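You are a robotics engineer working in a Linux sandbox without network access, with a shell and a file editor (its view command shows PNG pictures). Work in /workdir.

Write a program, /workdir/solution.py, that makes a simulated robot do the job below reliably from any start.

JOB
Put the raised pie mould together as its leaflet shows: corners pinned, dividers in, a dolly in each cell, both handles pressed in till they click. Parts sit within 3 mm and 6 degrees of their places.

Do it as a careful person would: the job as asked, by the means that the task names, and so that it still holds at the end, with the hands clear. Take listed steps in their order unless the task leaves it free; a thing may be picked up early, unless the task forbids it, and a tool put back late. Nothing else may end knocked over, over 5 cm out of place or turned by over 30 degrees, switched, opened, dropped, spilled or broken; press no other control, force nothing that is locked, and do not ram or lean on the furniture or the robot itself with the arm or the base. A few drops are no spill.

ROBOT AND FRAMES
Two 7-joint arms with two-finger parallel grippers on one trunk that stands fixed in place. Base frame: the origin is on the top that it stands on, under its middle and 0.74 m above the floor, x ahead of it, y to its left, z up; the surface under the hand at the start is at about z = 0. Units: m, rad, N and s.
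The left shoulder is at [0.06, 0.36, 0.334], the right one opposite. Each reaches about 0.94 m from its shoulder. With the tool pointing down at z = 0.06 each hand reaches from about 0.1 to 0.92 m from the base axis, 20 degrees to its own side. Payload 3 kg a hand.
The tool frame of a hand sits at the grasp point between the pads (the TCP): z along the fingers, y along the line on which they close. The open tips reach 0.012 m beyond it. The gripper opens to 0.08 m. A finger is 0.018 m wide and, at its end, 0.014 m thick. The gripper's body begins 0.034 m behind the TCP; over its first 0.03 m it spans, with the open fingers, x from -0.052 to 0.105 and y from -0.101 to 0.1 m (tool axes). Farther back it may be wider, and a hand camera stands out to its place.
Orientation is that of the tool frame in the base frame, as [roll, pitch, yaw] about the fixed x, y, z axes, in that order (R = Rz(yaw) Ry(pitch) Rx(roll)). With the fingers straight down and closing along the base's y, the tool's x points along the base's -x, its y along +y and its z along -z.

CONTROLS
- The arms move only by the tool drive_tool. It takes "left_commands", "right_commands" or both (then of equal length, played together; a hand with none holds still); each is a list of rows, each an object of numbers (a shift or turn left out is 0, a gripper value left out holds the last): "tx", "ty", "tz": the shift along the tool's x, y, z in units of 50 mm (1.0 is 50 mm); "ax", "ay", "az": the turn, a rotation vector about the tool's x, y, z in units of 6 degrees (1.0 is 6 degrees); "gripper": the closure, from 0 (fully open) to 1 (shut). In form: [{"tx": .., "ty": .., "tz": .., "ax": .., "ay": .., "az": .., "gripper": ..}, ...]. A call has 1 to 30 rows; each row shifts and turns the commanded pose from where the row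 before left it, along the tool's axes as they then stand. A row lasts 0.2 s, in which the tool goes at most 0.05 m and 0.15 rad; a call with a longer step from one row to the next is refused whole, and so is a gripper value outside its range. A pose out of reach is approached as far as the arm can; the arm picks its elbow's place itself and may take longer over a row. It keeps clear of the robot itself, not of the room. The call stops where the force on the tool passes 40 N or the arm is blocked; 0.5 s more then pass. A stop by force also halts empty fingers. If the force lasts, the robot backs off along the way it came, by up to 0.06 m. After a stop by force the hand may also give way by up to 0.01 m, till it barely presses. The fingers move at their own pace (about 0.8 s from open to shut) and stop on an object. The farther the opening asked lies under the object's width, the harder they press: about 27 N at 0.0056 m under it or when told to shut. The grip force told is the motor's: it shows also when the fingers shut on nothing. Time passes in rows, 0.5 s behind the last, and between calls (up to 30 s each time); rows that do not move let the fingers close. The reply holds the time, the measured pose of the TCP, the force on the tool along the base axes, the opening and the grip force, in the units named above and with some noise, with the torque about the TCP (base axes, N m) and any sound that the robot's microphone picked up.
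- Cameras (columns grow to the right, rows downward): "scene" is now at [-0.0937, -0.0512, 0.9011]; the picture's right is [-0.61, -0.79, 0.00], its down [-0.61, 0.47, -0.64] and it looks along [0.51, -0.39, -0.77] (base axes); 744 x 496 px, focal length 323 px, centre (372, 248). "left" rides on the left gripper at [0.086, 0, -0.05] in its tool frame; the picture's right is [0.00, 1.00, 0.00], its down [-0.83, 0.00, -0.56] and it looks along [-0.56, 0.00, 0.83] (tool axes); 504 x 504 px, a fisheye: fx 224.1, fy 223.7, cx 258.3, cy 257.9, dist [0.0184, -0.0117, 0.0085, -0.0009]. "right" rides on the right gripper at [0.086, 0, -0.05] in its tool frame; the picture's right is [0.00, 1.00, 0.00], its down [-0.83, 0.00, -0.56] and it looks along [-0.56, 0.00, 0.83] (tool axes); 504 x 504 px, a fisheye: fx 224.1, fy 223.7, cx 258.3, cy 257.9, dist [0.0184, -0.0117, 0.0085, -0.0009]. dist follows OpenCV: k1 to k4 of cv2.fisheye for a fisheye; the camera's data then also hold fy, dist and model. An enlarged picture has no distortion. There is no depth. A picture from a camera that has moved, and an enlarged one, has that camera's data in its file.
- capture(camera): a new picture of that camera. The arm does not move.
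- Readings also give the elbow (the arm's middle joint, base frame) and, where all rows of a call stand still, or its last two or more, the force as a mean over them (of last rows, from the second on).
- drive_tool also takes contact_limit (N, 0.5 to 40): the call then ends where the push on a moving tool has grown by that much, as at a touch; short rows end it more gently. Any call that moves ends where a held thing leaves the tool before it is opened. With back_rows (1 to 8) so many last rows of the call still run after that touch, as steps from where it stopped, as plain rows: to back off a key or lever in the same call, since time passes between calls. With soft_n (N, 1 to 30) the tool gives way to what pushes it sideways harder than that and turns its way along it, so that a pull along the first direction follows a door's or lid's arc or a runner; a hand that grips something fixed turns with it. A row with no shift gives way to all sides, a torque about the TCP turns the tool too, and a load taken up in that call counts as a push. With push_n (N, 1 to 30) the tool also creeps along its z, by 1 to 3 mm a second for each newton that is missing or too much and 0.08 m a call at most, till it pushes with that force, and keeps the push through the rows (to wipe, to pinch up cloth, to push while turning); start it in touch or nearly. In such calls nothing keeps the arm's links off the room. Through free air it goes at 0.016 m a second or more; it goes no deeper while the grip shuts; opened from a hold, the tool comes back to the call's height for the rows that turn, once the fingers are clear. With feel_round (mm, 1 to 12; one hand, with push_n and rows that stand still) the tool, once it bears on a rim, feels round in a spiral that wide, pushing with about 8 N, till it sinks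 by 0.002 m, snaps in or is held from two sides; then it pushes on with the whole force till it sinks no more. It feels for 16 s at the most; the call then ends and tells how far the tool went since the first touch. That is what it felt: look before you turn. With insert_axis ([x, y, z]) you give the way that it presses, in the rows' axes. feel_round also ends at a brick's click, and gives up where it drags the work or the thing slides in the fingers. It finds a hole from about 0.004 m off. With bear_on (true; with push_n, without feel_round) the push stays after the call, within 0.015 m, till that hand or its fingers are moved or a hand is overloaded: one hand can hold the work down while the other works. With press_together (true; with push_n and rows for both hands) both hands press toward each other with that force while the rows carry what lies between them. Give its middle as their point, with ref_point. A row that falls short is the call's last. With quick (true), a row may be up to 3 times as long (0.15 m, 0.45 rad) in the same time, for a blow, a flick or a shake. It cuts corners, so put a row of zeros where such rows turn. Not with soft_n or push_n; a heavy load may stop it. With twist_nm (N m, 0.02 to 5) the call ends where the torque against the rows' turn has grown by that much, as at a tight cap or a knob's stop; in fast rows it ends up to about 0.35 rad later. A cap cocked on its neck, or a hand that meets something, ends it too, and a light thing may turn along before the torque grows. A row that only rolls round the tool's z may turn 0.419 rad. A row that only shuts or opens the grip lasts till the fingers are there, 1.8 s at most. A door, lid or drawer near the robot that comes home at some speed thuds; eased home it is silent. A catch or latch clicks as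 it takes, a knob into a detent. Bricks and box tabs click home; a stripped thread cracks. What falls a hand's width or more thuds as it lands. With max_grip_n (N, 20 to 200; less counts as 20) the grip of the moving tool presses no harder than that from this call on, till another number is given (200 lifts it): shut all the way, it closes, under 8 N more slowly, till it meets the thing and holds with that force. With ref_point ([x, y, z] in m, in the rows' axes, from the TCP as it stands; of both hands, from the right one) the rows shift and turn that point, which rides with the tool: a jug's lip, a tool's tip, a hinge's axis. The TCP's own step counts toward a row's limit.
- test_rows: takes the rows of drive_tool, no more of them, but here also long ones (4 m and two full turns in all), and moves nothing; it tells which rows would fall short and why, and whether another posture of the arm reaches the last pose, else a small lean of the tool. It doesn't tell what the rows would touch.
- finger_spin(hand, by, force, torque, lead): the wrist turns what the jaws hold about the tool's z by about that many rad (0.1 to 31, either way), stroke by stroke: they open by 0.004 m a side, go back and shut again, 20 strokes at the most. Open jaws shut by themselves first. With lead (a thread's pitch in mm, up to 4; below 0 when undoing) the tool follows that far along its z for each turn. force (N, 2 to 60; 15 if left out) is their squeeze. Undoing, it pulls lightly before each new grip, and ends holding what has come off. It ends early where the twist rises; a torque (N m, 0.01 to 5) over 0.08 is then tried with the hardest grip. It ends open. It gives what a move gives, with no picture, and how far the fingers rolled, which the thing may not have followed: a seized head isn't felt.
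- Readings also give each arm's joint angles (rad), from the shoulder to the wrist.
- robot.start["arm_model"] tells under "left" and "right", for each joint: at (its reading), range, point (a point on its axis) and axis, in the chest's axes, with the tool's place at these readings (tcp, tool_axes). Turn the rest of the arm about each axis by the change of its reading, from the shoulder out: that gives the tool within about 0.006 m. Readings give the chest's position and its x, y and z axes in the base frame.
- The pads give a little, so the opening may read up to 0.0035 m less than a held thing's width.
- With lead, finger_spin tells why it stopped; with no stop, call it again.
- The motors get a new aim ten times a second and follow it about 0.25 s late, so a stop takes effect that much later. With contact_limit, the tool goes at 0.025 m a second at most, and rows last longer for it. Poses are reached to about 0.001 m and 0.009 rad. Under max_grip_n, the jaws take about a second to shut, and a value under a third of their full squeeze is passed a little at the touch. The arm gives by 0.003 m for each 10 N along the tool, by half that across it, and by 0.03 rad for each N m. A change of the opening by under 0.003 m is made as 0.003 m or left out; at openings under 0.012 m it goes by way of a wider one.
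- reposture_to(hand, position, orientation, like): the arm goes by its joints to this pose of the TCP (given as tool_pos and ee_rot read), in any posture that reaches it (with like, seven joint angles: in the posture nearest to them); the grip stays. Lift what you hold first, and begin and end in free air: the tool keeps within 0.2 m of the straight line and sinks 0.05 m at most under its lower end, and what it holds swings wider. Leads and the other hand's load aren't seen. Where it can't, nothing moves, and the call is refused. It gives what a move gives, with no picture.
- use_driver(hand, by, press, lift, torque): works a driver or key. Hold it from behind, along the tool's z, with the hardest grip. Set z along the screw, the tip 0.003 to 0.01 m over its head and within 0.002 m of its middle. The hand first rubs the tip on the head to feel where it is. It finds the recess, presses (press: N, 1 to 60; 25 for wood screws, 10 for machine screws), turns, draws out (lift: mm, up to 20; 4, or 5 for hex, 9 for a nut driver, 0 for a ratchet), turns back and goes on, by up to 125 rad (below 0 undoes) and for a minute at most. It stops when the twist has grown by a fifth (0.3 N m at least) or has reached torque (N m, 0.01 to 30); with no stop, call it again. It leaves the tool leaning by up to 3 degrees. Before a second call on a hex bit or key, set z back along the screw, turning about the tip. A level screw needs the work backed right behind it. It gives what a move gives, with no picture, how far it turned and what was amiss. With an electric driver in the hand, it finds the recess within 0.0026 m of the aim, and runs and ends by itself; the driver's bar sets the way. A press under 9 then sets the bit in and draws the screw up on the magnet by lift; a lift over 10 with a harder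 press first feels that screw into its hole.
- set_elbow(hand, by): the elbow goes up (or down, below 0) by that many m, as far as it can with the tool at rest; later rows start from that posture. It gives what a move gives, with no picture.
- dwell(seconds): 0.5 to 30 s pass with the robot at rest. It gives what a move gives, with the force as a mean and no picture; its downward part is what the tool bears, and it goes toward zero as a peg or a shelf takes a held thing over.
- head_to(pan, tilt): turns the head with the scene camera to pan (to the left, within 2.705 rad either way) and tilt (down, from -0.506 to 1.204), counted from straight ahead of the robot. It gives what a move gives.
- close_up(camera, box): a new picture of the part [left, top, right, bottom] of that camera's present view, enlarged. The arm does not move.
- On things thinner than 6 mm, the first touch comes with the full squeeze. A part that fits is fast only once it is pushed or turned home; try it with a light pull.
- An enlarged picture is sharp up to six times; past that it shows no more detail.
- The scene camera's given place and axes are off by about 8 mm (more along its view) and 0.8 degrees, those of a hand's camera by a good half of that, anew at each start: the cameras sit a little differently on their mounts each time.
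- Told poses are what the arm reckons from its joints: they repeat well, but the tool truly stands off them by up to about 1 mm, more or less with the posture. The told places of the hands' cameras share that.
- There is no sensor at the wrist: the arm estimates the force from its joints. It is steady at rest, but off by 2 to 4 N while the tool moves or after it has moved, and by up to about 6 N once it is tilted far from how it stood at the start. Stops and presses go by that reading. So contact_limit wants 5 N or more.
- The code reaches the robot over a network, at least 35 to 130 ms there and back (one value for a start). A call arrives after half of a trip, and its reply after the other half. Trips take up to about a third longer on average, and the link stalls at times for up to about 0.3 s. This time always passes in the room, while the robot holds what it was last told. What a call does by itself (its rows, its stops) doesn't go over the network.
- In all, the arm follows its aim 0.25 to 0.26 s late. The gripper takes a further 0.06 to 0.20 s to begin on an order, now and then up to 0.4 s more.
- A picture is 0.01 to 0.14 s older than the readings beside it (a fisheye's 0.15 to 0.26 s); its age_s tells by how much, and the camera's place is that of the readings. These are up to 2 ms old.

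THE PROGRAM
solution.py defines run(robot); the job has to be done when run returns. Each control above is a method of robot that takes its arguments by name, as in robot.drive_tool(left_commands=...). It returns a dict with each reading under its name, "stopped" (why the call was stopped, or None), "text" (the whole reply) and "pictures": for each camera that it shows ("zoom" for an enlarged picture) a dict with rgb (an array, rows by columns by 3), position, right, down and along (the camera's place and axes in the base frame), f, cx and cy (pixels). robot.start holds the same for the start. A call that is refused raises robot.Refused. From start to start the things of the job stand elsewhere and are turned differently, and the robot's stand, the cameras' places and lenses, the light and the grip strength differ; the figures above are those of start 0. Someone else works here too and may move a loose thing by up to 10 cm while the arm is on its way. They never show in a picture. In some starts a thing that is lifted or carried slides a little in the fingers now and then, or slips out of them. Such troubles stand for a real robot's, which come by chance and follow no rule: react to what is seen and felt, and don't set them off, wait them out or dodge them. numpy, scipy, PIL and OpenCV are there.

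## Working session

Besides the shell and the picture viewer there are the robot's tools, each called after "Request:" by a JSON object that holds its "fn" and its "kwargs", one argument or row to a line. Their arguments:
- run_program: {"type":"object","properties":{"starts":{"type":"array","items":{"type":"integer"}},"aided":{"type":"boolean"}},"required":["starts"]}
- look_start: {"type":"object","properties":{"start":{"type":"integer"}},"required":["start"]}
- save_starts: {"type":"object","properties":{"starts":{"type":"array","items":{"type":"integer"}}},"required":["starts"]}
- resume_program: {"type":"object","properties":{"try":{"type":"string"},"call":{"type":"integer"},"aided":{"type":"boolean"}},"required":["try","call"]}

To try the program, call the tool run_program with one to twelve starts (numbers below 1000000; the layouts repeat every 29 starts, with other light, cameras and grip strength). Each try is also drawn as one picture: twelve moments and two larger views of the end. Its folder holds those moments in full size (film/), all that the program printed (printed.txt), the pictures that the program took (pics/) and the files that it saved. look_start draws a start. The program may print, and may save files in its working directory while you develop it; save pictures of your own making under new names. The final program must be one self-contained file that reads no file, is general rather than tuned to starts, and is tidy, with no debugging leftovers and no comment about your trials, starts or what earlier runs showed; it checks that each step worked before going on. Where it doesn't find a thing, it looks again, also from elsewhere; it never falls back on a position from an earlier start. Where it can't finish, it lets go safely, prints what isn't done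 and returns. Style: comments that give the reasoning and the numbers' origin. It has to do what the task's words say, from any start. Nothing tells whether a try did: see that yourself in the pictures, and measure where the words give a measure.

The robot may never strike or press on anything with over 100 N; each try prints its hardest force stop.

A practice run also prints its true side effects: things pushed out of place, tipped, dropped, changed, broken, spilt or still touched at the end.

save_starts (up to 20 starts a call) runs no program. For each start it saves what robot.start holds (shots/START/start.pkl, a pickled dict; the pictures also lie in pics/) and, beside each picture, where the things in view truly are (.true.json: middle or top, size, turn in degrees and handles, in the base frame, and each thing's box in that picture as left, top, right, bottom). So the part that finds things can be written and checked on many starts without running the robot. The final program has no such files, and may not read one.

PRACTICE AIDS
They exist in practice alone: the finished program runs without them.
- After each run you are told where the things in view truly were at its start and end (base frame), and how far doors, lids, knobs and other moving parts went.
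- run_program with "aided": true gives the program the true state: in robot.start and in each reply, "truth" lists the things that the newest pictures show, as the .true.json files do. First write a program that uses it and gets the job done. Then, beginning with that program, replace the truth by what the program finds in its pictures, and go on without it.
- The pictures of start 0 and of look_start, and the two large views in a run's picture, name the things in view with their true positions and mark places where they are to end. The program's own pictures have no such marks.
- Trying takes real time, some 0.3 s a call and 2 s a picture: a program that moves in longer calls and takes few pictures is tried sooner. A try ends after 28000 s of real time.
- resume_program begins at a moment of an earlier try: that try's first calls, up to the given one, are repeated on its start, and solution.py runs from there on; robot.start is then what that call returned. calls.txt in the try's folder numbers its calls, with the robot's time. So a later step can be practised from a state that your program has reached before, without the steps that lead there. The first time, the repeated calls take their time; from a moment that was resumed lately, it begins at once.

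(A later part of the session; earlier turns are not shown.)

```bash
cd /workdir && cat src/f_arm.py src/g_plan.py
```

```text
# ------------------------------------------------------------------- arm's geometry
# The right arm of robot.start["arm_model"], as Denavit-Hartenberg rows (a, d, sin alpha).

FOOT = flat(0.06, -0.36, 0.001)
ROWS = ((0, 0.333, 0), (0, 0, -1), (0, 0.316, 1), (0.0825, 0, 1),
        (-0.0825, 0.384, -1), (0, 0, 1), (0.088, 0, 1))
TOOL = flat(z=0.207)
SIGN, ZERO = np.array([1, 1, 1, -1, 1, -1, 1]), np.array([0, 0, 0, 0, 0, PI, PI])
LOW = np.array([-2.862, -1.727, -2.862, 0.105, -2.862, -0.575, -3.647])
HIGH = np.array([2.862, 1.727, 2.862, 3.036, 2.862, 3.124, 2.076])
JOINT_ROOM = 0.03
REST = np.array([0, -0.5, 0, 1.85, 0, 1.8, 0])  # hand 0.6 m up, above the other arm's work

# Its outline as chains of balls: (joint frame, radius, from, to, how many), in mm.
LIMBS = ((0, 75, (-80, 35, 30), (-80, -35, 30), 2), (0, 76, (0, 0, 20), (0, 0, 100), 3),
         (1, 60, (0, 0, -180), (0, 0, -150), 2), (1, 60, (0, 0, -120), (0, -80, 0), 5),
         (2, 60, (0, 0, -40), (0, 0, 40), 3), (2, 60, (0, 0, 80), (0, -120, 0), 5),
         (2, 60, (0, -170, 0), (0, -170, 0), 1), (3, 60, (0, 0, -90), (82, 55, 0), 4),
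         (4, 60, (0, 0, 0), (0, 0, 0), 1), (4, 60, (0, 0, 55), (-82, 80, 0), 4),
         (5, 58, (0, 0, -260), (0, 35, -180), 3), (5, 42, (0, 75, -140), (0, 90, -50), 4),
         (5, 55, (0, 75, 0), (0, 10, 0), 3), (6, 52, (44, 0, 0), (44, 0, 0), 1),
         (7, 50, (0, 0, -20), (0, 0, 85), 4))
BALL_FRAME = np.concatenate([[frame] * n for frame, _, _, _, n in LIMBS])
BALL_RADIUS = np.concatenate([[radius] * n for _, radius, _, _, n in LIMBS]) * MM
BALL_MIDDLE = np.concatenate([np.linspace(a, b, n) for _, _, a, b, n in LIMBS]) * MM


def link(i, angle):
    a, d, sin_alpha = ROWS[i]
    c, s = np.cos(angle), np.sin(angle)
    T = np.tile(flat(z=d), np.shape(angle) + (1, 1))
    T[..., 0, 0], T[..., 0, 1], T[..., 1, 0], T[..., 1, 1] = c, -s, s, c
    return pose((a, 0, 0), (sin_alpha * PI / 2, 0, 0)) @ T


def joint_room(q):
    return np.minimum(q - LOW, HIGH - q).min(-1)


class Linkage:
    """Kinematics of one arm; the left one is the mirror image of the right."""

    def __init__(self, name):
        self.name = name
        self.side = np.array([1, 1 if name == "right" else -1, 1])
        self.mirror = np.outer([*self.side, 1], [*self.side, 1])

    def chain(self, q):
        """Frames of the foot, the seven joints and the tool, for one posture or many."""
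        angle = np.asarray(q) * SIGN + ZERO
        frames = [np.tile(FOOT, angle.shape[:-1] + (1, 1))]
        for i in range(7):
            frames.append(frames[-1] @ link(i, angle[..., i]))
        return np.stack(frames + [frames[-1] @ TOOL], -3) * self.mirror

    def balls(self, frames):
        at = frames[..., BALL_FRAME, :, :]
        return (at[..., :3, :3] @ (BALL_MIDDLE * self.side)[..., None])[..., 0] + at[..., :3, 3]

    def postures(self, T, count=130):
        """Postures that put the tool at T: closed form for each of many angles of joint 7."""
        T = T * self.mirror
        t7 = np.tile(np.linspace(LOW[6], HIGH[6], count) + PI, 4)
        wrist_over, shoulder = np.repeat([0, 0, 1, 1], count), np.repeat([1, -1, 1, -1], count)
        R6 = T[:3, :3] @ link(6, t7)[:, :3, :3].swapaxes(1, 2)
        wrist = (T @ inv(TOOL))[:3, 3] - ROWS[6][0] * R6[:, :, 0]
        v = np.einsum("nij,ni->nj", R6, raised(FOOT, ROWS[0][1])[:3, 3] - wrist)
        upper, crank, fore = ROWS[2][1], ROWS[3][0], ROWS[4][1]
        l1, l2 = np.hypot(upper, crank), np.hypot(fore, crank)
        with np.errstate(invalid="ignore"):  # out of reach gives NaN, which fails the last test
            t4 = np.arccos((l1 ** 2 + l2 ** 2 - norm(v) ** 2) / (2 * l1 * l2))
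            t4 -= PI + np.arctan2(crank, upper) + np.arctan2(crank, fore)
            a = crank - crank * np.cos(t4) - upper * np.sin(t4)
            b = crank * np.sin(t4) - upper * np.cos(t4) - fore
            t5 = np.arcsin(v[:, 2] / a)
            t5 = np.where(wrist_over, PI - t5, t5)
            t6 = np.arctan2(b, a * np.cos(t5)) - np.arctan2(v[:, 1], v[:, 0])
            R3 = R6 @ (link(3, t4) @ link(4, t5) @ link(5, t6))[:, :3, :3].swapaxes(1, 2)
            t2 = shoulder * np.arccos(np.clip(R3[:, 2, 2], -1, 1))
            t1 = np.arctan2(shoulder * R3[:, 1, 2], shoulder * R3[:, 0, 2])
            t3 = np.arctan2(shoulder * R3[:, 2, 1], -shoulder * R3[:, 2, 0])
            q = (np.stack([t1, t2, t3, t4, t5, t6, t7], 1) - ZERO) * SIGN
            q = wrap(q - (LOW + HIGH) / 2) + (LOW + HIGH) / 2
            return q[joint_room(q) > JOINT_ROOM]

    def follow(self, q, T):
        """Postures after a short straight move to T by least joint motion, as drive_tool goes."""
        for _ in range(3):
            F = self.chain(q) * self.mirror
            axes, tool, goal = F[:, 1:8, :3, 2] * SIGN[:, None], F[:, 8], T * self.mirror
            J = np.concatenate([np.cross(axes, tool[:, None, :3, 3] - F[:, 1:8, :3, 3]), axes], 2)
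            turn = np.cross(tool[:, :3, :3], goal[None, :3, :3], axis=1).sum(2) / 2
            miss = np.concatenate([goal[:3, 3] - tool[:, :3, 3], turn], 1)[..., None]
            q = q + (J @ np.linalg.solve(J.swapaxes(1, 2) @ J + 1e-6 * np.eye(6), miss))[..., 0]
        return q


# ------------------------------------------------------------------------ free room

class Boxes:
    """Boxes with their middles, axes and half sizes."""

    def __init__(self, middle, axes, half):
        self.middle, self.axes, self.half = middle, axes, half

    @staticmethod
    def of(items):
        rows = [(apply(T, (low + high) / 2), T[:3, :3], (high - low) / 2)
                for shape, T in items for low, high in shape.boxes]
        return Boxes(*map(np.array, zip(*rows)))

    def to_points(self, points):
        """Distance from each point to the nearest box."""
        local = points @ np.hstack(self.axes) - (self.middle[:, None] @ self.axes).ravel()
        beyond = np.maximum(abs(local) - self.half.ravel(), 0) ** 2
        return np.sqrt((beyond[..., 0::3] + beyond[..., 1::3] + beyond[..., 2::3]).min(-1))

    def to_boxes(self, other, poses, enough=0.04):
        """For each pose of the other boxes, a lower bound on their distance from these."""
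        middle = other.middle @ poses[:, :3, :3].swapaxes(1, 2) + poses[:, None, :3, 3]
        local = middle @ np.hstack(self.axes) - (self.middle[:, None] @ self.axes).ravel()
        local = local.reshape(*middle.shape[:2], -1, 3)
        rough = norm(np.maximum(abs(local) - self.half, 0)) - norm(other.half)[:, None]
        n, i, j = np.nonzero(rough < enough)
        R = self.axes[j].swapaxes(1, 2) @ poses[n, :3, :3] @ other.axes[i]
        d, mine, theirs = local[n, i, j], self.half[j], other.half[i]
        gap_a = abs(d) - mine - (abs(R) @ theirs[..., None])[..., 0]
        gap_b = abs(d[:, None] @ R)[:, 0] - theirs - (mine[:, None] @ abs(R))[:, 0]
        out = np.full(len(poses), enough)
        np.minimum.at(out, n, np.maximum(norm(np.maximum(gap_a, 0)), norm(np.maximum(gap_b, 0))))
        return out


def hand_shapes(gap):
    return [(FINGER, flat(yaw=k * PI) @ flat(y=gap / 2)) for k in (0, 1)] + [(PALM, np.eye(4))]


class Room:
    """How much free room an arm has among the things, with an opening and perhaps a load."""

    def __init__(self, scene, arm, gap, without=None, load=None):
        self.arm = arm
        fixed = Shape()
        fixed.block((-2000, 2000), (-2000, scene.side / MM - 15), (0, 2000))  # side wall
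        fixed.block((scene.back / MM, 2000), (-2000, 2000), (0, 2000))        # back wall
        fixed.block((-80, 45), (-45, 45), (0, 130))                           # camera mast
        fixed.block((-80, 20), (-25, 25), (0, 1000))
        resting = arm.chain(REST) * np.outer([1, -1, 1, 1], [1, -1, 1, 1])
        self.other = arm.balls(arm.chain(REST)) * [1, -1, 1]
        items = [(t.shape, t.pose) for t in scene.things if t is not without]
        self.large = Boxes.of([(fixed, np.eye(4)), (CAMERA, resting[8])]
                              + [(shape, resting[8] @ T) for shape, T in hand_shapes(0.05)]
                              + [item for item in items if item[0] is LEAFLET])
        self.small = Boxes.of([(TABLE, np.eye(4))]
                              + [item for item in items if item[0] is not LEAFLET])
        self.hand = Boxes.of(hand_shapes(gap) + [(CAMERA, np.eye(4))] + ([load] if load else []))

    def for_hand(self, tools):
        """Room round the hand; less is counted near the large things, which are known roughly."""
        return np.minimum(self.large.to_boxes(self.hand, tools, 0.044) - 0.004,
                          self.small.to_boxes(self.hand, tools))

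    def for_arm(self, frames):
        """Room between the arm and the things, the other arm, itself and its own hand."""
        balls, r = self.arm.balls(frames), BALL_RADIUS
        trunk, moving = BALL_FRAME <= 2, BALL_FRAME > 0
        wrist, before_wrist = slice(-12, None), slice(0, -9)
        room = (self.large.to_points(balls[:, moving]) - r[moving]).min(1)
        n, k = np.nonzero((balls[..., 2] - r < 0.15) & ~trunk)
        np.minimum.at(room, n, self.small.to_points(balls[n, k]) - r[k])
        itself = norm(balls[:, wrist, None] - balls[:, None, trunk]) - r[trunk] - r[wrist, None]
        other = cdist(balls[:, ~trunk].reshape(-1, 3), self.other) - r
        other = other.min(1).reshape(len(balls), -1) - r[~trunk]
        both = np.concatenate([balls[:, before_wrist], self.other + 0 * balls], 1)
        hand = self.hand.to_points((both - frames[:, 8, None, :3, 3]) @ frames[:, 8, :3, :3])
        hand = hand - np.r_[r[before_wrist], r]
        return np.min([room, itself.min((1, 2)), other.min(1), hand.min(1)], 0)


# -------------------------------------------------------------------------- planning

ARM_ROOM = 0.014   # the balls stand for the arm to within about 6 mm
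HAND_ROOM = 0.002  # straight above a measured part the hand keeps its line to 1 mm
LIFT = 0.12        # takes any part over the tallest thing, a dolly in its cell (103 mm)

# Leans of the hand, best first.  A slight one shows the camera a part's lower end, a strong
# one reaches nearer to the arm's foot or keeps the hand off a wall.
LEANS = (0.2, 0.0, 0.4, -0.2, 0.6, -0.35, 0.8)


def strain(room, q):
    """How unwelcome postures are: near a joint's end or near anything; inf if too near."""
    free, joints = room.for_arm(room.arm.chain(q)), joint_room(q)
    cost = (np.maximum(0.06 - free, 0) / 0.03) ** 2 + (np.maximum(0.3 - joints, 0) / 0.2) ** 2
    return np.where((free > ARM_ROOM) & (joints > JOINT_ROOM), cost, np.inf)


def descents(room, T, least):
    """Postures, at least `least` above T, from which the tool goes straight down to it."""
    found = [np.zeros((0, 8))]
    free = room.for_hand(np.array([raised(T, z) for z in np.linspace(0, LIFT, 16)])).min()
    q = room.arm.postures(T) if free > HAND_ROOM else []
    cost = np.zeros(len(q))
    for z in np.linspace(0, LIFT, 5):
        if not len(q):
            break
        before, q = q, room.arm.follow(q, raised(T, z))
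        swing = abs(q - before).max(1)  # large near a singular posture
        cost = np.maximum(cost, strain(room, q) + (swing / 0.4) ** 4)
        q, cost = q[cost < 9], cost[cost < 9]
        if z >= least:
            found.append(np.c_[q, cost + 10 * (LIFT - z) + (0.003 / free) ** 2])
    found = np.vstack(found)
    return found[:, :7], found[:, 7]


class Plan:
    """grip: the tool on the part.  place: the part on the base.  Postures above both."""

    def __init__(self, cost, grip, place, over_part, over_place):
        self.cost, self.grip, self.place = cost, grip, place
        self.over_part, self.over_place = over_part, over_place


def plan_transfer(scene, arm, part, target, place):
    """The best grip and postures to take a part to a place on the target, or None."""
    kind, best = part.kind, None
    taking = Room(scene, arm, kind.width + 0.012, without=part)
    putting = Room(scene, arm, kind.width + 0.008, without=part)
    headings = np.arange(16) * PI / 8 if kind.across is None else kind.across + np.array([-PI, 0])
    turns = np.linspace(0, 2 * PI, kind.turns or 16, endpoint=False)
    behind_fingers = Boxes.of([(PALM, np.eye(4)), (CAMERA, np.eye(4))])
    for rank, lean in enumerate(LEANS):
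        extra = 0.25 * rank
        if best and best.cost < extra + 0.6:
            break
        ways_in = {}
        for heading in headings:
            grip = flat(z=kind.grip_z) @ hand_down(heading, lean)
            if Boxes.of([(kind.shape, np.eye(4))]).to_boxes(behind_fingers, grip[None])[0] < 0.004:
                continue
            take, take_cost = descents(taking, part.pose @ grip, 0.05)
            for turn in turns if len(take) else ():
                key = round((heading + turn) * 8 / PI) % 16
                if key not in ways_in:
                    ways_in[key] = descents(putting, target.pose @ place @ flat(yaw=turn) @ grip,
                                            kind.entry + 0.01)
                put, put_cost = ways_in[key]
                if not len(put):
                    continue
                travel = abs(take - arm.q).max(1)[:, None] + 2 * abs(take[:, None] - put).max(2)
                cost = take_cost[:, None] + 1.5 * put_cost + 0.15 * travel + extra
                i, j = np.unravel_index(cost.argmin(), cost.shape)
                if not best or cost[i, j] < best.cost:
                    best = Plan(cost[i, j], grip, place @ flat(yaw=turn), take[i], put[j])
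    return best
```

```bash
cd /workdir && cat tools/dev.py exp/p1.py exp/p2.py exp/s2.py exp/s3.py
```

```text
import pickle,sys,time
import glob
note=print
for f in sorted(glob.glob('/workdir/src/*.py')): exec(compile(open(f).read(),f,'exec'))
np.set_printoptions(precision=3,suppress=True,linewidth=200)
def told(p):
    T=np.eye(4);R=np.stack([p['right'],p['down'],p['along']],1);u,_,v=np.linalg.svd(R);T[:3,:3]=u@v;T[:3,3]=p['position'];return T
def tool(r,h):
    T=np.eye(4);T[:3,:3]=Rotation.from_euler('xyz',r[h+'_ee_rot']).as_matrix();T[:3,3]=r[h+'_tool_pos'];return T
def six(x): return pose(x[:3],x[3:6])
def draw(view,items,sc=2,txt=''):
    im=cv2.resize((255*(view.rgb/255.)**.75).astype(np.uint8),None,fx=sc,fy=sc,interpolation=cv2.INTER_CUBIC)
    for k,(shape,T,scr) in enumerate(items):
        for u in seen_edges(view,shape,T,scr)[1]:
            x,y=np.rint((u+.5)*sc-.5).astype(int); im[y,x]=[(0,255,0),(255,0,255),(0,255,255),(255,255,0)][k%4]
    cv2.putText(im,txt,(3,14),0,.45,(255,255,0))
    return im
def sheet(ims,cols,f='/workdir/view/a.png'):
    h=max(i.shape[0] for i in ims);w=max(i.shape[1] for i in ims)
    ims=[np.pad(i,((0,h-i.shape[0]),(0,w-i.shape[1]),(0,0))) for i in ims]
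    while len(ims)%cols: ims.append(ims[0]*0)
    cv2.imwrite(f,np.vstack([np.hstack(ims[i:i+cols]) for i in range(0,len(ims),cols)])[...,::-1])
def dimfit(make,dims,sig,sights,spread,x0=None,its=(4,3,2,1.5,1,1)):
    "sights: (view, place(x), screens); joint fit of dims (dict, mm) and x"
    keys=list(sig);x=np.zeros(len(spread)) if x0 is None else x0.copy();d0=dict(dims);dims=dict(dims)
    for gate in its:
        sh=make(**dims);alt=[make(**{**dims,k:dims[k]+1e-4}) for k in keys];A=[];r=[];w=[]
        for view,place,scr in sights:
            T=place(x);eye=inv(T)[:3,3];con=lambda s:s.points+s.radius[:,None]*unit(np.cross(s.along,s.points-eye))
            P,uv,run=seen_edges(view,sh,T,scr)
            if not len(P): continue
            from scipy.spatial import cKDTree
            idx=cKDTree(con(sh)).query(P)[1];n=run[:,::-1]*[-1,1]
            J=[((view.pixels(apply(place(x+d),P))-uv)*n).sum(1)/1e-6 for d in 1e-6*np.eye(len(x))]+[((view.pixels(apply(T,con(s)[idx]))-uv)*n).sum(1)/1e-4 if len(s.points)==len(sh.points) else 0*idx for s in alt]
            c=edge_strength(view,uv,run,np.full(len(P),10.),81);l,m,rr=c[:,:-2],c[:,1:-1],c[:,2:]
            wh=(np.arange(1,80)-40+np.clip((rr-l)/np.maximum(2*(2*m-l-rr),1e-9),-1,1))/4
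            near=((m>l)&(m>=rr))*m*m/(m*m+.035**2)*np.exp(-.5*(wh/gate)**2);k=near.argmax(1);i=np.arange(len(P))
            A.append(np.stack(J,1));r.append(wh[i,k]);w.append(near[i,k])
        A,r,w=map(np.concatenate,(A,r,w));pr=np.r_[spread,[sig[k] for k in keys]]**-2.
        H=(A.T*w)@A+np.diag(pr);s=np.linalg.solve(H,(A.T*w)@r-pr*np.r_[x,[dims[k]-d0[k] for k in keys]])
        x+=s[:len(x)]
        for k,v in zip(keys,s[len(x):]): dims[k]+=v
    print('support %.2f rms %.2f'%(w.mean(),np.sqrt((w*r*r).sum()/w.sum())),' '.join('%s=%.2f(%.2f)'%(k,dims[k],e) for k,e in zip(keys,np.sqrt(np.diag(np.linalg.inv(H)))[len(x):])))
    return dims,x
sys.path.insert(0,'/workdir/tools')
from plot import truth
def tpose(t): return flat(*t['centre'][:2],t['foot_top_z'][0],np.radians(t['yaw']))
def calview(p,run):
    M,Mn=pickle.load(open('/workdir/exp/mount.pkl','rb'))[run,p['hand']];return View(p,told(p)@inv(Mn)@M)
exec(open('/workdir/tools/dev.py').read())
import os
note=lambda *a:None
def rooms():
    out={}
    for s in range(29):
        d=pickle.load(open(f'/workdir/shots/{s}/start.pkl','rb'));V=[View(p,told(p)) for p in d['pictures'].values()];best=[]
        for vs in[V]+[[v] for v in V]:
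            top=TopView(vs);al=top.inside(flat(.52,-.35),-np.array([.04,.4,1]),np.array([.04,.4,1]))
            best+=list(itertools.islice(top.scan(*pattern(LEAFLET,[]),al),1))
        top=TopView(V);sco=top.layer("edge", 0).real[(top.XS > 0.08) & (top.XS < 0.6)].mean(0)
        ymin=min(t['centre'][1] for t in truth(s));c=[y for y in(-.58,-.68,-.78,-.88) if y<ymin-.03];side=max(c,key=lambda y:sco[abs(top.YS-y)<.015].max())
        out[s]=(max(best,key=lambda b:b[0])[1],side);print(s,out[s][0][:2,3],'%.0f'%np.degrees(yaw_of(out[s][0])),side,c[0],end='; ')
    pickle.dump(out,open('/workdir/exp/rooms.pkl','wb'))
if not os.path.exists('/workdir/exp/rooms.pkl'): rooms()
NAMES={'short mould wall':SHORT,'long mould wall':LONG,'corner pin':PIN,'copper divider':DIVIDER,'pie dolly':DOLLY,'mould handle':HANDLE}
def true_scene(s):
    sc=Scene();L,sc.side=pickle.load(open('/workdir/exp/rooms.pkl','rb'))[s];sc.back=.72
    sc.things=[Thing('leaflet',LEAFLET,L),Thing('leaflet',LEAFLET,flat(.525,.587,0,-PI/2))]
    for t in truth(s):
        if t['name']=='mould base': sc.base=Thing('base',BASE,tpose(t));sc.things.append(sc.base)
        elif t['name'] in NAMES: k=NAMES[t['name']];sc.things.append(Thing(k.name,k.shape,tpose(t)@flat(yaw=PI/2*(k is HANDLE)),None,k))
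    return sc

R,L=Linkage('right'),Linkage('left');R.q=L.q=np.array([0,-.3,0,2.4,0,1.4,0])
if __name__=='__main__':
  for s in map(int,sys.argv[1:]):
    sc=true_scene(s);o='';t=time.time()
    def easiest(part,T,least,gap):
        k=part.kind;out=''
        for arm in(R,L):
            room=Room(sc,arm,k.width+gap,part);b=9
            for lean in LEANS:
                for h in(np.arange(16)*PI/8 if k.across is None else k.across+np.array([-PI,0])):
                    grip=flat(z=k.grip_z)@hand_down(h,lean)
                    if Boxes.of([(k.shape,np.eye(4))]).to_boxes(Boxes.of([(PALM,np.eye(4)),(CAMERA,np.eye(4))]),grip[None])[0]<.004: continue
                    b=descents(room,T@grip,least)[1].clip(0,8).min(initial=b)
                    if b<1: break
                if b<1: break
            out+='X' if b==9 else '%d'%b
        return out
    for k in ORDER:
        P=[t for t in sc.things if t.kind is k];a='';b=''
        for part,place in zip(P,k.places):
            a+=' '+easiest(part,part.pose,.05,.012);b+=' '+easiest(part,sc.base.pose@place,k.entry+.01,.008)
            part.put(sc.base.pose@place,sc.base)
        o+=' |'+a+' >'+b
    print('%2d'%s,o,'%.0fs'%(time.time()-t),flush=True)
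src=open('/workdir/exp/p1.py').read();exec(src[:src.index("if __name__")])
from collections import Counter
def why(sc,part,T,least,gap):
    k=part.kind;G=[]
    rooms=[Room(sc,arm,k.width+gap,part) for arm in(R,L)]
    for lean in LEANS:
        for h in(np.arange(16)*PI/8 if k.across is None else k.across+np.array([-PI,0])):
            grip=flat(z=k.grip_z)@hand_down(h,lean)
            if Boxes.of([(k.shape,np.eye(4))]).to_boxes(Boxes.of([(PALM,np.eye(4)),(CAMERA,np.eye(4))]),grip[None])[0]<.004: continue
            if any(len(descents(r,T@grip,least)[1]) for r in rooms): return
            G.append(T@grip)
    G=np.array(G);r=rooms[0];free=r.for_hand(G);C=Counter()
    w=Shape();w.block((-2000, 2000), (-2000, sc.side / MM - 11), (0, 2000))
    for n,sh,P in[(t.name,t.shape,t.pose) for t in sc.things if t is not part]+[('side',w,np.eye(4))]:
        c=(Boxes.of([(sh,P)]).to_boxes(r.hand,G)<(.006 if sh is LEAFLET else .002)).sum()
        if c: C[n]=max(C[n],int(c))
    Q=np.vstack([R.postures(g) for g in G[free>.002]]+[np.zeros((0,7))])
    return '%s r=%.2f toside=%.2f free %d/%d %s ik %d arm %.3f'%(T[:2,3].round(2),norm(T[:2,3]-[.06,-.36]),T[1,3]-sc.side,(free>.002).sum(),len(G),dict(C),len(Q),r.for_arm(R.chain(Q)).max() if len(Q) else 0)
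for s in map(int,sys.argv[1:]):
    sc=true_scene(s)
    for k in ORDER:
        for part,place in zip([t for t in sc.things if t.kind is k],k.places):
            for n,w in(('pick',why(sc,part,part.pose,.05,.010)),('put',why(sc,part,sc.base.pose@place,k.entry+.01,.006))):
                if w: print(s,k.name,n,w.replace("'",""),flush=True)
            part.put(sc.base.pose@place,sc.base)
exec(open('/workdir/tools/dev.py').read())
M0=pose((.086,0,-.05),(0,-0.5968,0))@flat(yaw=PI/2)
def load(s):
    S=pickle.load(open(glob.glob(f'/workdir/runs/00[89]_start{s}/shots.pkl')[0],'rb'));Mn=inv(tool(S[0]['start'],'right'))@told(S[0]['cam0'])
    v=View(S[0],None);g=S[0]['read']['right_finger_gap']
    f=Fit([(v,FINGER,lambda x,k=k:inv(Mn@moved(x))@flat(yaw=k*PI)@flat(y=g/2),[]) for k in(0,1)],[.004,.004,.009,.008,.008,.008])
    return [View(p,told(p)@moved(f.x)) for p in S[1:]],f
if __name__=='__main__':
  ims=[]
  for s in range(29,34):
    t=time.time();V,f=load(s);print(s,f.x*1000,f.support,f.doubt*1000,time.time()-t)
    X,Y=np.meshgrid(np.arange(.8,-.05,-.003),np.arange(.7,-.95,-.003),indexing='ij')
    for v in V[:3]:
        uv=v.pixels(apply(inv(v.camera),np.stack([X,Y,0*X],-1))).astype(np.float32);im=cv2.remap(v.rgb,uv,None,cv2.INTER_LINEAR)
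        for y in np.arange(-.88,-.5,.1): cv2.line(im,(int((0.7-y)/.003),0),(int((0.7-y)/.003),60),(255,0,0))
        for x in(.52,.72): cv2.line(im,(200,int((0.8-x)/.003)),(260,int((0.8-x)/.003)),(255,0,0))
        ims.append(im)
  sheet(ims,3)
src=open('/workdir/exp/s2.py').read();exec(src[:src.index("if __name__")])
ims=[]
for s in map(int,sys.argv[1:]):
    V,f=load(s);top=TopView(V);sc=Scene();print(s)
    for n,sh,kit in(('leaflet',LEAFLET,[]),('leaflet',LEAFLET,[]),('base',BASE,[]),('rack',RACK,IN_RACK),('block',BLOCK,IN_BLOCK))+(('dolly',DOLLY.shape,[]),)*3:
        t=time.time();th=Thing(n,sh,np.eye(4));sc.things+=[th]+[Thing(k.name,k.shape,T,th,k) for k,T in kit];sc.find(th,top);print(n,th.pose[:2,3],'%.1f %.1fs'%(np.degrees(yaw_of(th.pose)),time.time()-t))
    top.table_edge(1,-1,-.5);top.table_edge(0,.6,.8)
    ims+=[draw(v,[(t.shape,inv(v.camera)@t.pose,[]) for t in sc.things],1.8)[:650] for v in V[:2]]
sheet(ims,2)
```

```bash
cd /workdir && cat exp/lib.py exp/e4.py exp/e5.py tools/mont.py tools/shots.py; ls runs/007_start22 runs/006_start5 shots/0 shots/0/pics
```

```text
import numpy as np, pickle, cv2, time
from scipy.spatial.transform import Rotation as Rot
np.set_printoptions(precision=4,suppress=True,linewidth=200)
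def down(yaw):
    "tool down; yaw = heading of tool x (camera side)"
    c,s=np.cos(yaw),np.sin(yaw)
    return np.array([[c,s,0],[s,-c,0],[0,0,-1.]])
class Bot:
    def __init__(s,robot):
        s.robot=robot; s.r=dict(robot.start); s.shots=[]
    def call(s,name,**k):
        r=getattr(s.robot,name)(**k); s.r.update(r); return r
    def pose(s,h):
        return np.array(s.r[h+'_tool_pos']),Rot.from_euler('xyz',s.r[h+'_ee_rot']).as_matrix()
    def q(s,h): return np.array(s.r[h+'_joint angles'])
    def rows(s,h,wps,step=0.04,astep=0.14):
        p,R=s.pose(h); out=[]
        for p1,R1 in wps:
            p1=np.array(p1,float); R1=R if R1 is None else R1
            w=Rot.from_matrix(R.T@R1).as_rotvec(); d=p1-p
            n=max(1,int(np.ceil(max(np.linalg.norm(d)/step,np.linalg.norm(w)/astep))))
            for i in range(n):
                t=R.T@d/n/0.05; a=w/n/np.radians(6)
                out.append(dict(zip(('tx','ty','tz','ax','ay','az'),map(float,[*t,*a]))))
                R=R@Rot.from_rotvec(w/n).as_matrix()
            p=p1
        return out
    def drive(s,h,rows,**k):
        for i in range(0,len(rows),30):
            r=s.call('drive_tool',**{h+'_commands':rows[i:i+30]},**k)
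            if r['stopped']: print('STOP',r['stopped']); break
        return r
    def move(s,h,p,R=None,step=0.04,still=1,**k):
        return s.drive(h,s.rows(h,[(p,R)],step)+[{'tx':0}]*still,**k)
    def grip(s,h,gap,**k):
        return s.drive(h,[{'gripper':float(np.clip(1-gap/0.08,0,1))}],**k)
    def cam(s,h):
        p,R=s.pose(h)
        return p+R@np.array([0.086,0,-0.05]), R@np.array([[0,-.8272,-.562],[1,0,0],[0,-.562,.8272]])
    def zoom(s,h,pts,tag='',m=6):
        c,C=s.cam(h); P=(np.array(pts)-c)@C; pic=s.robot.start['pictures'][h]
        r=np.hypot(P[:,0],P[:,1]); th=np.arctan2(r,P[:,2])
        u=pic['cx']+pic['f']*th*P[:,0]/r; v=pic['cy']+pic['f']*th*P[:,1]/r
        box=[int(max(0,u.min()-m)),int(max(0,v.min()-m)),int(min(504,u.max()+m)),int(min(504,v.max()+m))]
        return s.zoombox(h,box,tag)
    def zoombox(s,h,box,tag=''):
        r=s.call('close_up',camera=h,box=box); pic=dict(r['pictures']['zoom'])
        pic.update(tag=tag,hand=h,box=box,read={k:v for k,v in s.r.items() if k not in('pictures','text','arm_model')}); s.shots.append(pic); return pic
    def cap(s,h,tag=''):
        r=s.call('capture',camera=h); pic=dict(r['pictures'][h])
        pic.update(tag=tag,hand=h,box=None,keys=list(r),read={k:v for k,v in s.r.items() if k not in('pictures','text','arm_model')}); s.shots.append(pic); return pic
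    def save(s): pickle.dump(s.shots,open('shots.pkl','wb'))
    def show(s,h,tag=''):
        r=s.r; print(tag,'t',r['time'],r[h+'_tool_pos'],r[h+'_ee_rot'],'F',r[h+'_wrist_force'],'T',r[h+'_wrist_torque'],'gap',r[h+'_finger_gap'],r[h+'_grip_force'],'q',r[h+'_joint angles'])
def corners(t):
    a=np.radians(t['yaw']);u=np.array([np.cos(a),np.sin(a),0]);v=np.array([-u[1],u[0],0]);c=np.array(t['centre']);S=t['size']
    return [c+i*u*S[0]/2+j*v*S[1]/2+[0,0,k*S[2]/2] for i in(-1,1) for j in(-1,1) for k in(-1,1)]
def run(robot):
    b=Bot(robot); T=robot.start['truth']; h='right'
    get=lambda n:[t for t in T if t['name']==n]
    def rep(h,p,R,like=None):
        p=np.array(p,float);Q=ik(h,p,R,400)
        if not len(Q): print('no ik',p);return
        q=Q[np.argmin(abs(Q[:,2])+abs(Q[:,4])*.3 if like is None else np.linalg.norm(Q-like,axis=1))]
        try:
            t=b.r['time']; r=b.call('reposture_to',hand=h,position=[float(x) for x in p],orientation=[float(x) for x in Rot.from_matrix(R).as_euler('xyz')],like=[float(x) for x in q]); b.show(h,'rep %s %.1f dq %.3f'%(r['stopped'],r['time']-t,abs(b.q(h)-q).max()))
        except robot.Refused as e: print('REFUSED',e,q)
    lean=lambda a:Rot.from_rotvec([0,a,0]).as_matrix()
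    B=get('mould base')[0]; c=np.array(B['centre'])
    for h in('left','right'):
        for yaw,dx,dy,z in ((180,0.06,0.04,0.16),(180,0.06,-0.04,0.12),(270,0.0,0.03,0.16),(90,0.0,-0.03,0.16),(340 if h=='right' else 20,-0.03,0,0.14)):
            rep(h,c*[1,1,0]+[dx,dy,z],down(np.radians(yaw))); b.drive(h,[{'tx':0}])
            b.cap(h,'fish')
            for e in(-1,1):
                a=np.radians(B['yaw'])
                pic=b.zoom(h,corners(dict(centre=c+e*0.095*np.array([np.cos(a),np.sin(a),0]),size=[0.085,0.1,0.014],yaw=B['yaw'])),'baseend',2)
        for g in(0.08,0.04,0):
            b.grip(h,g);b.drive(h,[{'tx':0}]);b.cap(h,'fingers');b.zoombox(h,[int(178-g*1200),300,int(338+g*1200),440],'fingers')
        b.grip(h,0.08)
        if h=='left': rep('left',[0.4,0.25,0.3],down(np.pi/2))
    X=np.array([0.36,-0.1,0.22])
    H=get('mould handle');P=get('corner pin');Y=get('pie dolly')
    for t,z,gap,le in ((H[0],0.056,0.07,0.35),(P[3],0.083,0.03,0)):
        yaw=t['yaw']%90+90
        if yaw<135: yaw+=90
        c=np.array(t['centre'])*[1,1,0]; R=down(np.radians(yaw))@lean(le)
        rep(h,c+[0,0,0.2],R); b.grip(h,gap); b.move(h,c+[0,0,z+.03],R); b.move(h,c+[0,0,z],R,contact_limit=8); b.show(h,'at')
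        b.zoombox(h,[180,220,340,400],'pre')
        b.grip(h,0); b.show(h,'shut'); b.move(h,c+[0,0,z+.04],R,step=0.01); b.move(h,c+[0,0,0.2],R); b.show(h,'up')
        rep(h,X,down(np.pi)@lean(le))
        b.cap(h,'held'); b.zoombox(h,[180,220,340,400],'held')
        for yw in (np.pi,1.5*np.pi):
            rep(h,X,down(yw)@lean(le))
            rep('left',[0.36,0.07,0.19],down(np.pi/2)@lean(-0.7))
            b.zoom('left',corners(dict(centre=[0.36,-0.1,0.22-z+t['centre'][2]],size=[max(t['size'][:2]),0.02,t['size'][2]],yaw=0)),'side',8)
            rep('left',[0.36,0.15,0.22],down(np.pi/2)@lean(-0.7))
        rep(h,c+[0,0,0.2],R); b.move(h,c+[0,0,z+.035],R); b.move(h,c+[0,0,z-0.002],R,contact_limit=8); b.show(h,'back'); b.grip(h,gap); b.move(h,c+[0,0,0.2],R)
    rep('left',[0.36,0.15,0.33],down(np.pi/2)@lean(-0.97))
    for yw in (0.5,1,1.5,2):
        rep(h,X,down(yw*np.pi)); b.zoombox('left',[170,170,346,346],'grip')
    rep('left',[0.4,0.35,0.3],down(np.pi/2))
    r=b.call('head_to',pan=-0.3,tilt=1.0)
    rep(h,[0.4,-0.3,0.3],down(np.pi)); b.zoombox(h,[0,0,504,504],'leaf');rep(h,[0.42,-0.46,0.3],down(np.pi)); b.zoombox(h,[0,0,504,504],'leaf')
    # flipped wrist
    rep(h,[0.38,-0.25,0.25],down(np.pi*1.5))
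    rep(h,[0.26,-0.30,0.14],down(np.pi*2),[0.6,-0.3,-0.3,2.9,2.5,-0.4,0.5])
    b.move(h,[0.26,-0.30,0.11]);b.show(h);b.move(h,[0.26,-0.30,0.16]);b.show(h);b.move(h,[0.26,-0.30,0.14]);b.show(h)
    b.move(h,[0.22,-0.32,0.14]);b.show(h);b.cap('scene')
    for d in ([-0.03,0,0],[-0.05,0,0],[-0.02,0,-0.09]): print(d,b.call('test_rows',right_commands=b.rows(h,[(np.array([0.22,-0.32,0.14])+d,None)],0.01))['text'])
    rep(h,[0.38,-0.25,0.25],down(np.pi*1.5))
    b.save()
def run(robot):
    b=Bot(robot)
    def go(h,q):
        T=fk(h,q)[-1]
        r=b.call('reposture_to',hand=h,position=T[:3,3].tolist(),orientation=Rot.from_matrix(T[:3,:3]).as_euler('xyz').tolist(),like=list(map(float,q)))
        if r['stopped'] or abs(b.q(h)-q).max()>.03: print('off',h,r['stopped'],b.q(h)-q)
    q=b.q('left');go('left',np.r_[q[0],-.3,0,2.1,0,1.3,q[6]]);go('left',np.array([-.6,-.6,0,2.5,0,1.24,0]))
    b.grip('right',.04)
    far=b.pose('right')[0][1]<-.62
    for k,y in enumerate([-.42,-.18,.08]+[-.42,-.6]*int(far)):
        R=down(np.pi)@Rot.from_rotvec([0,.3,0]).as_matrix();Q=ik('right',np.array([.42,y,.34]),R,600);Q=Q[abs(Q[:,0])<1.5]
        go('right',Q[abs(Q[:,2]).argmin()])
        if k==0: b.zoombox('right',[130,310,390,440],'fingers')
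        if k!=3: b.cap('right','survey')
    b.shots[0]['start']={k:v for k,v in robot.start.items() if k!='pictures'};b.shots[0]['cam0']={k:v for k,v in robot.start['pictures']['right'].items() if k!='rgb'}
    b.save()
import sys
from PIL import Image, ImageDraw
# usage: mont.py cols scale files...
cols=int(sys.argv[1]); sc=float(sys.argv[2]); fs=sys.argv[3:]
ims=[Image.open(f).convert('RGB') for f in fs]
ims=[i.resize((int(i.width*sc),int(i.height*sc)),Image.LANCZOS) for i in ims]
w=max(i.width for i in ims);h=max(i.height for i in ims)
W=Image.new('RGB',(w*cols,h*((len(ims)+cols-1)//cols)))
for k,i in enumerate(ims):
    ImageDraw.Draw(i).text((3,3),fs[k].split('/')[-1],fill=(255,255,0))
    W.paste(i,(w*(k%cols),h*(k//cols)))
W.save('/workdir/view/a.png')
import sys,pickle
from PIL import Image, ImageDraw
# usage: shots.py file cols scale idx...
S=pickle.load(open(sys.argv[1],'rb')); cols=int(sys.argv[2]); sc=float(sys.argv[3]); idx=[]
for a in sys.argv[4:]:
    if ':' in a: x,y=a.split(':'); idx+=list(range(int(x),min(int(y),len(S))))
    else: idx.append(int(a))
ims=[Image.fromarray(S[i]['rgb']) for i in idx]
ims=[i.resize((int(i.width*sc),int(i.height*sc)),Image.LANCZOS) for i in ims]
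w=max(i.width for i in ims);h=max(i.height for i in ims)
W=Image.new('RGB',(w*cols,h*((len(ims)+cols-1)//cols)))
for k,i in enumerate(ims):
    ImageDraw.Draw(i).text((3,3),f"{idx[k]} {S[idx[k]].get('tag','')}",fill=(255,255,0))
    W.paste(i,(w*(k%cols),h*(k//cols)))
W.save('/workdir/view/a.png')
runs/006_start5:
calls.txt
film
film.png
pics
printed.txt
shots.pkl
solution.py

runs/007_start22:
calls.txt
film
film.png
pics
printed.txt
shots.pkl
solution.py

shots/0:
pics
start.pkl

shots/0/pics:
000_left.json
000_left.png
000_left.true.json
000_right.json
000_right.png
000_right.true.json
000_scene.json
000_scene.png
000_scene.true.json
```

View /workdir/start0/pics/000_scene.png

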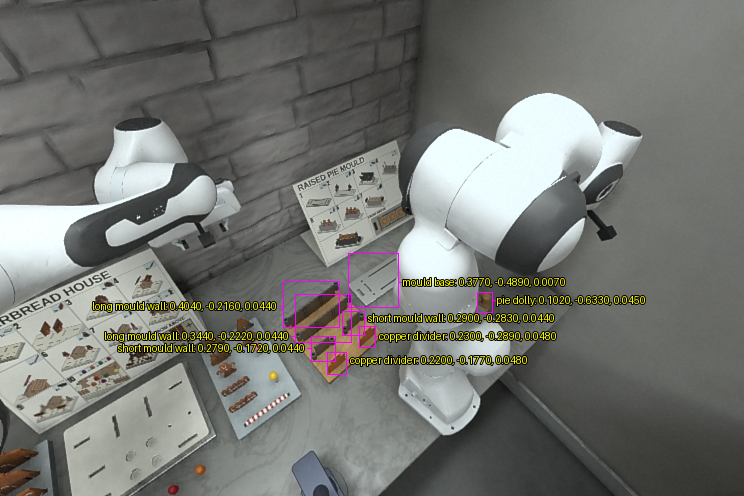

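```bash
cd /workdir && cat tools/plot.py && python tools/plot.py && ls view
```

```text
import pickle, json, numpy as np, cv2
def truth(s):
    th={}
    for c in ('scene','left','right'):
        for t in json.load(open(f'/workdir/shots/{s}/pics/000_{c}.true.json'))['things']:
            th[(t['name'],tuple(t['centre']))]=t
    return list(th.values())
if __name__=='__main__':
    tiles=[]
    S=300
    def px(x,y): return (int((0.35-y)*S),int((0.75-x)*S))
    for s in range(30):
        im=np.full((260,390,3),255,np.uint8)
        if s<29:
            for t in truth(s):
                a=np.radians(t['yaw']);u=np.array([np.cos(a),np.sin(a)]);v=np.array([-u[1],u[0]])
                c=np.array(t['centre'][:2])
                P=[px(*(c+i*u*t['size'][0]/2+j*v*t['size'][1]/2)) for i,j in((1,1),(1,-1),(-1,-1),(-1,1))]
                col={'mould base':(255,0,0),'pie dolly':(0,140,255)}.get(t['name'],(0,0,0))
                cv2.polylines(im,[np.array(P)],True,col,1)
            cv2.circle(im,px(.06,-.36),int(.08*S),(0,0,255));cv2.circle(im,px(.06,-.36),int(.25*S),(200,200,255));cv2.circle(im,px(.06,.36),int(.08*S),(0,0,255));cv2.circle(im,px(.06,.36),int(.8*S),(200,255,200));cv2.circle(im,px(0,0),3,(0,0,0))
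            cv2.putText(im,str(s),(5,20),0,.6,(0,0,0),2)
        cv2.rectangle(im,(0,0),(389,259),(0,0,0))
        tiles.append(im)
    cv2.imwrite('/workdir/view/a.png',np.vstack([np.hstack(tiles[i*5:i*5+5]) for i in range(6)]))
a.png
```

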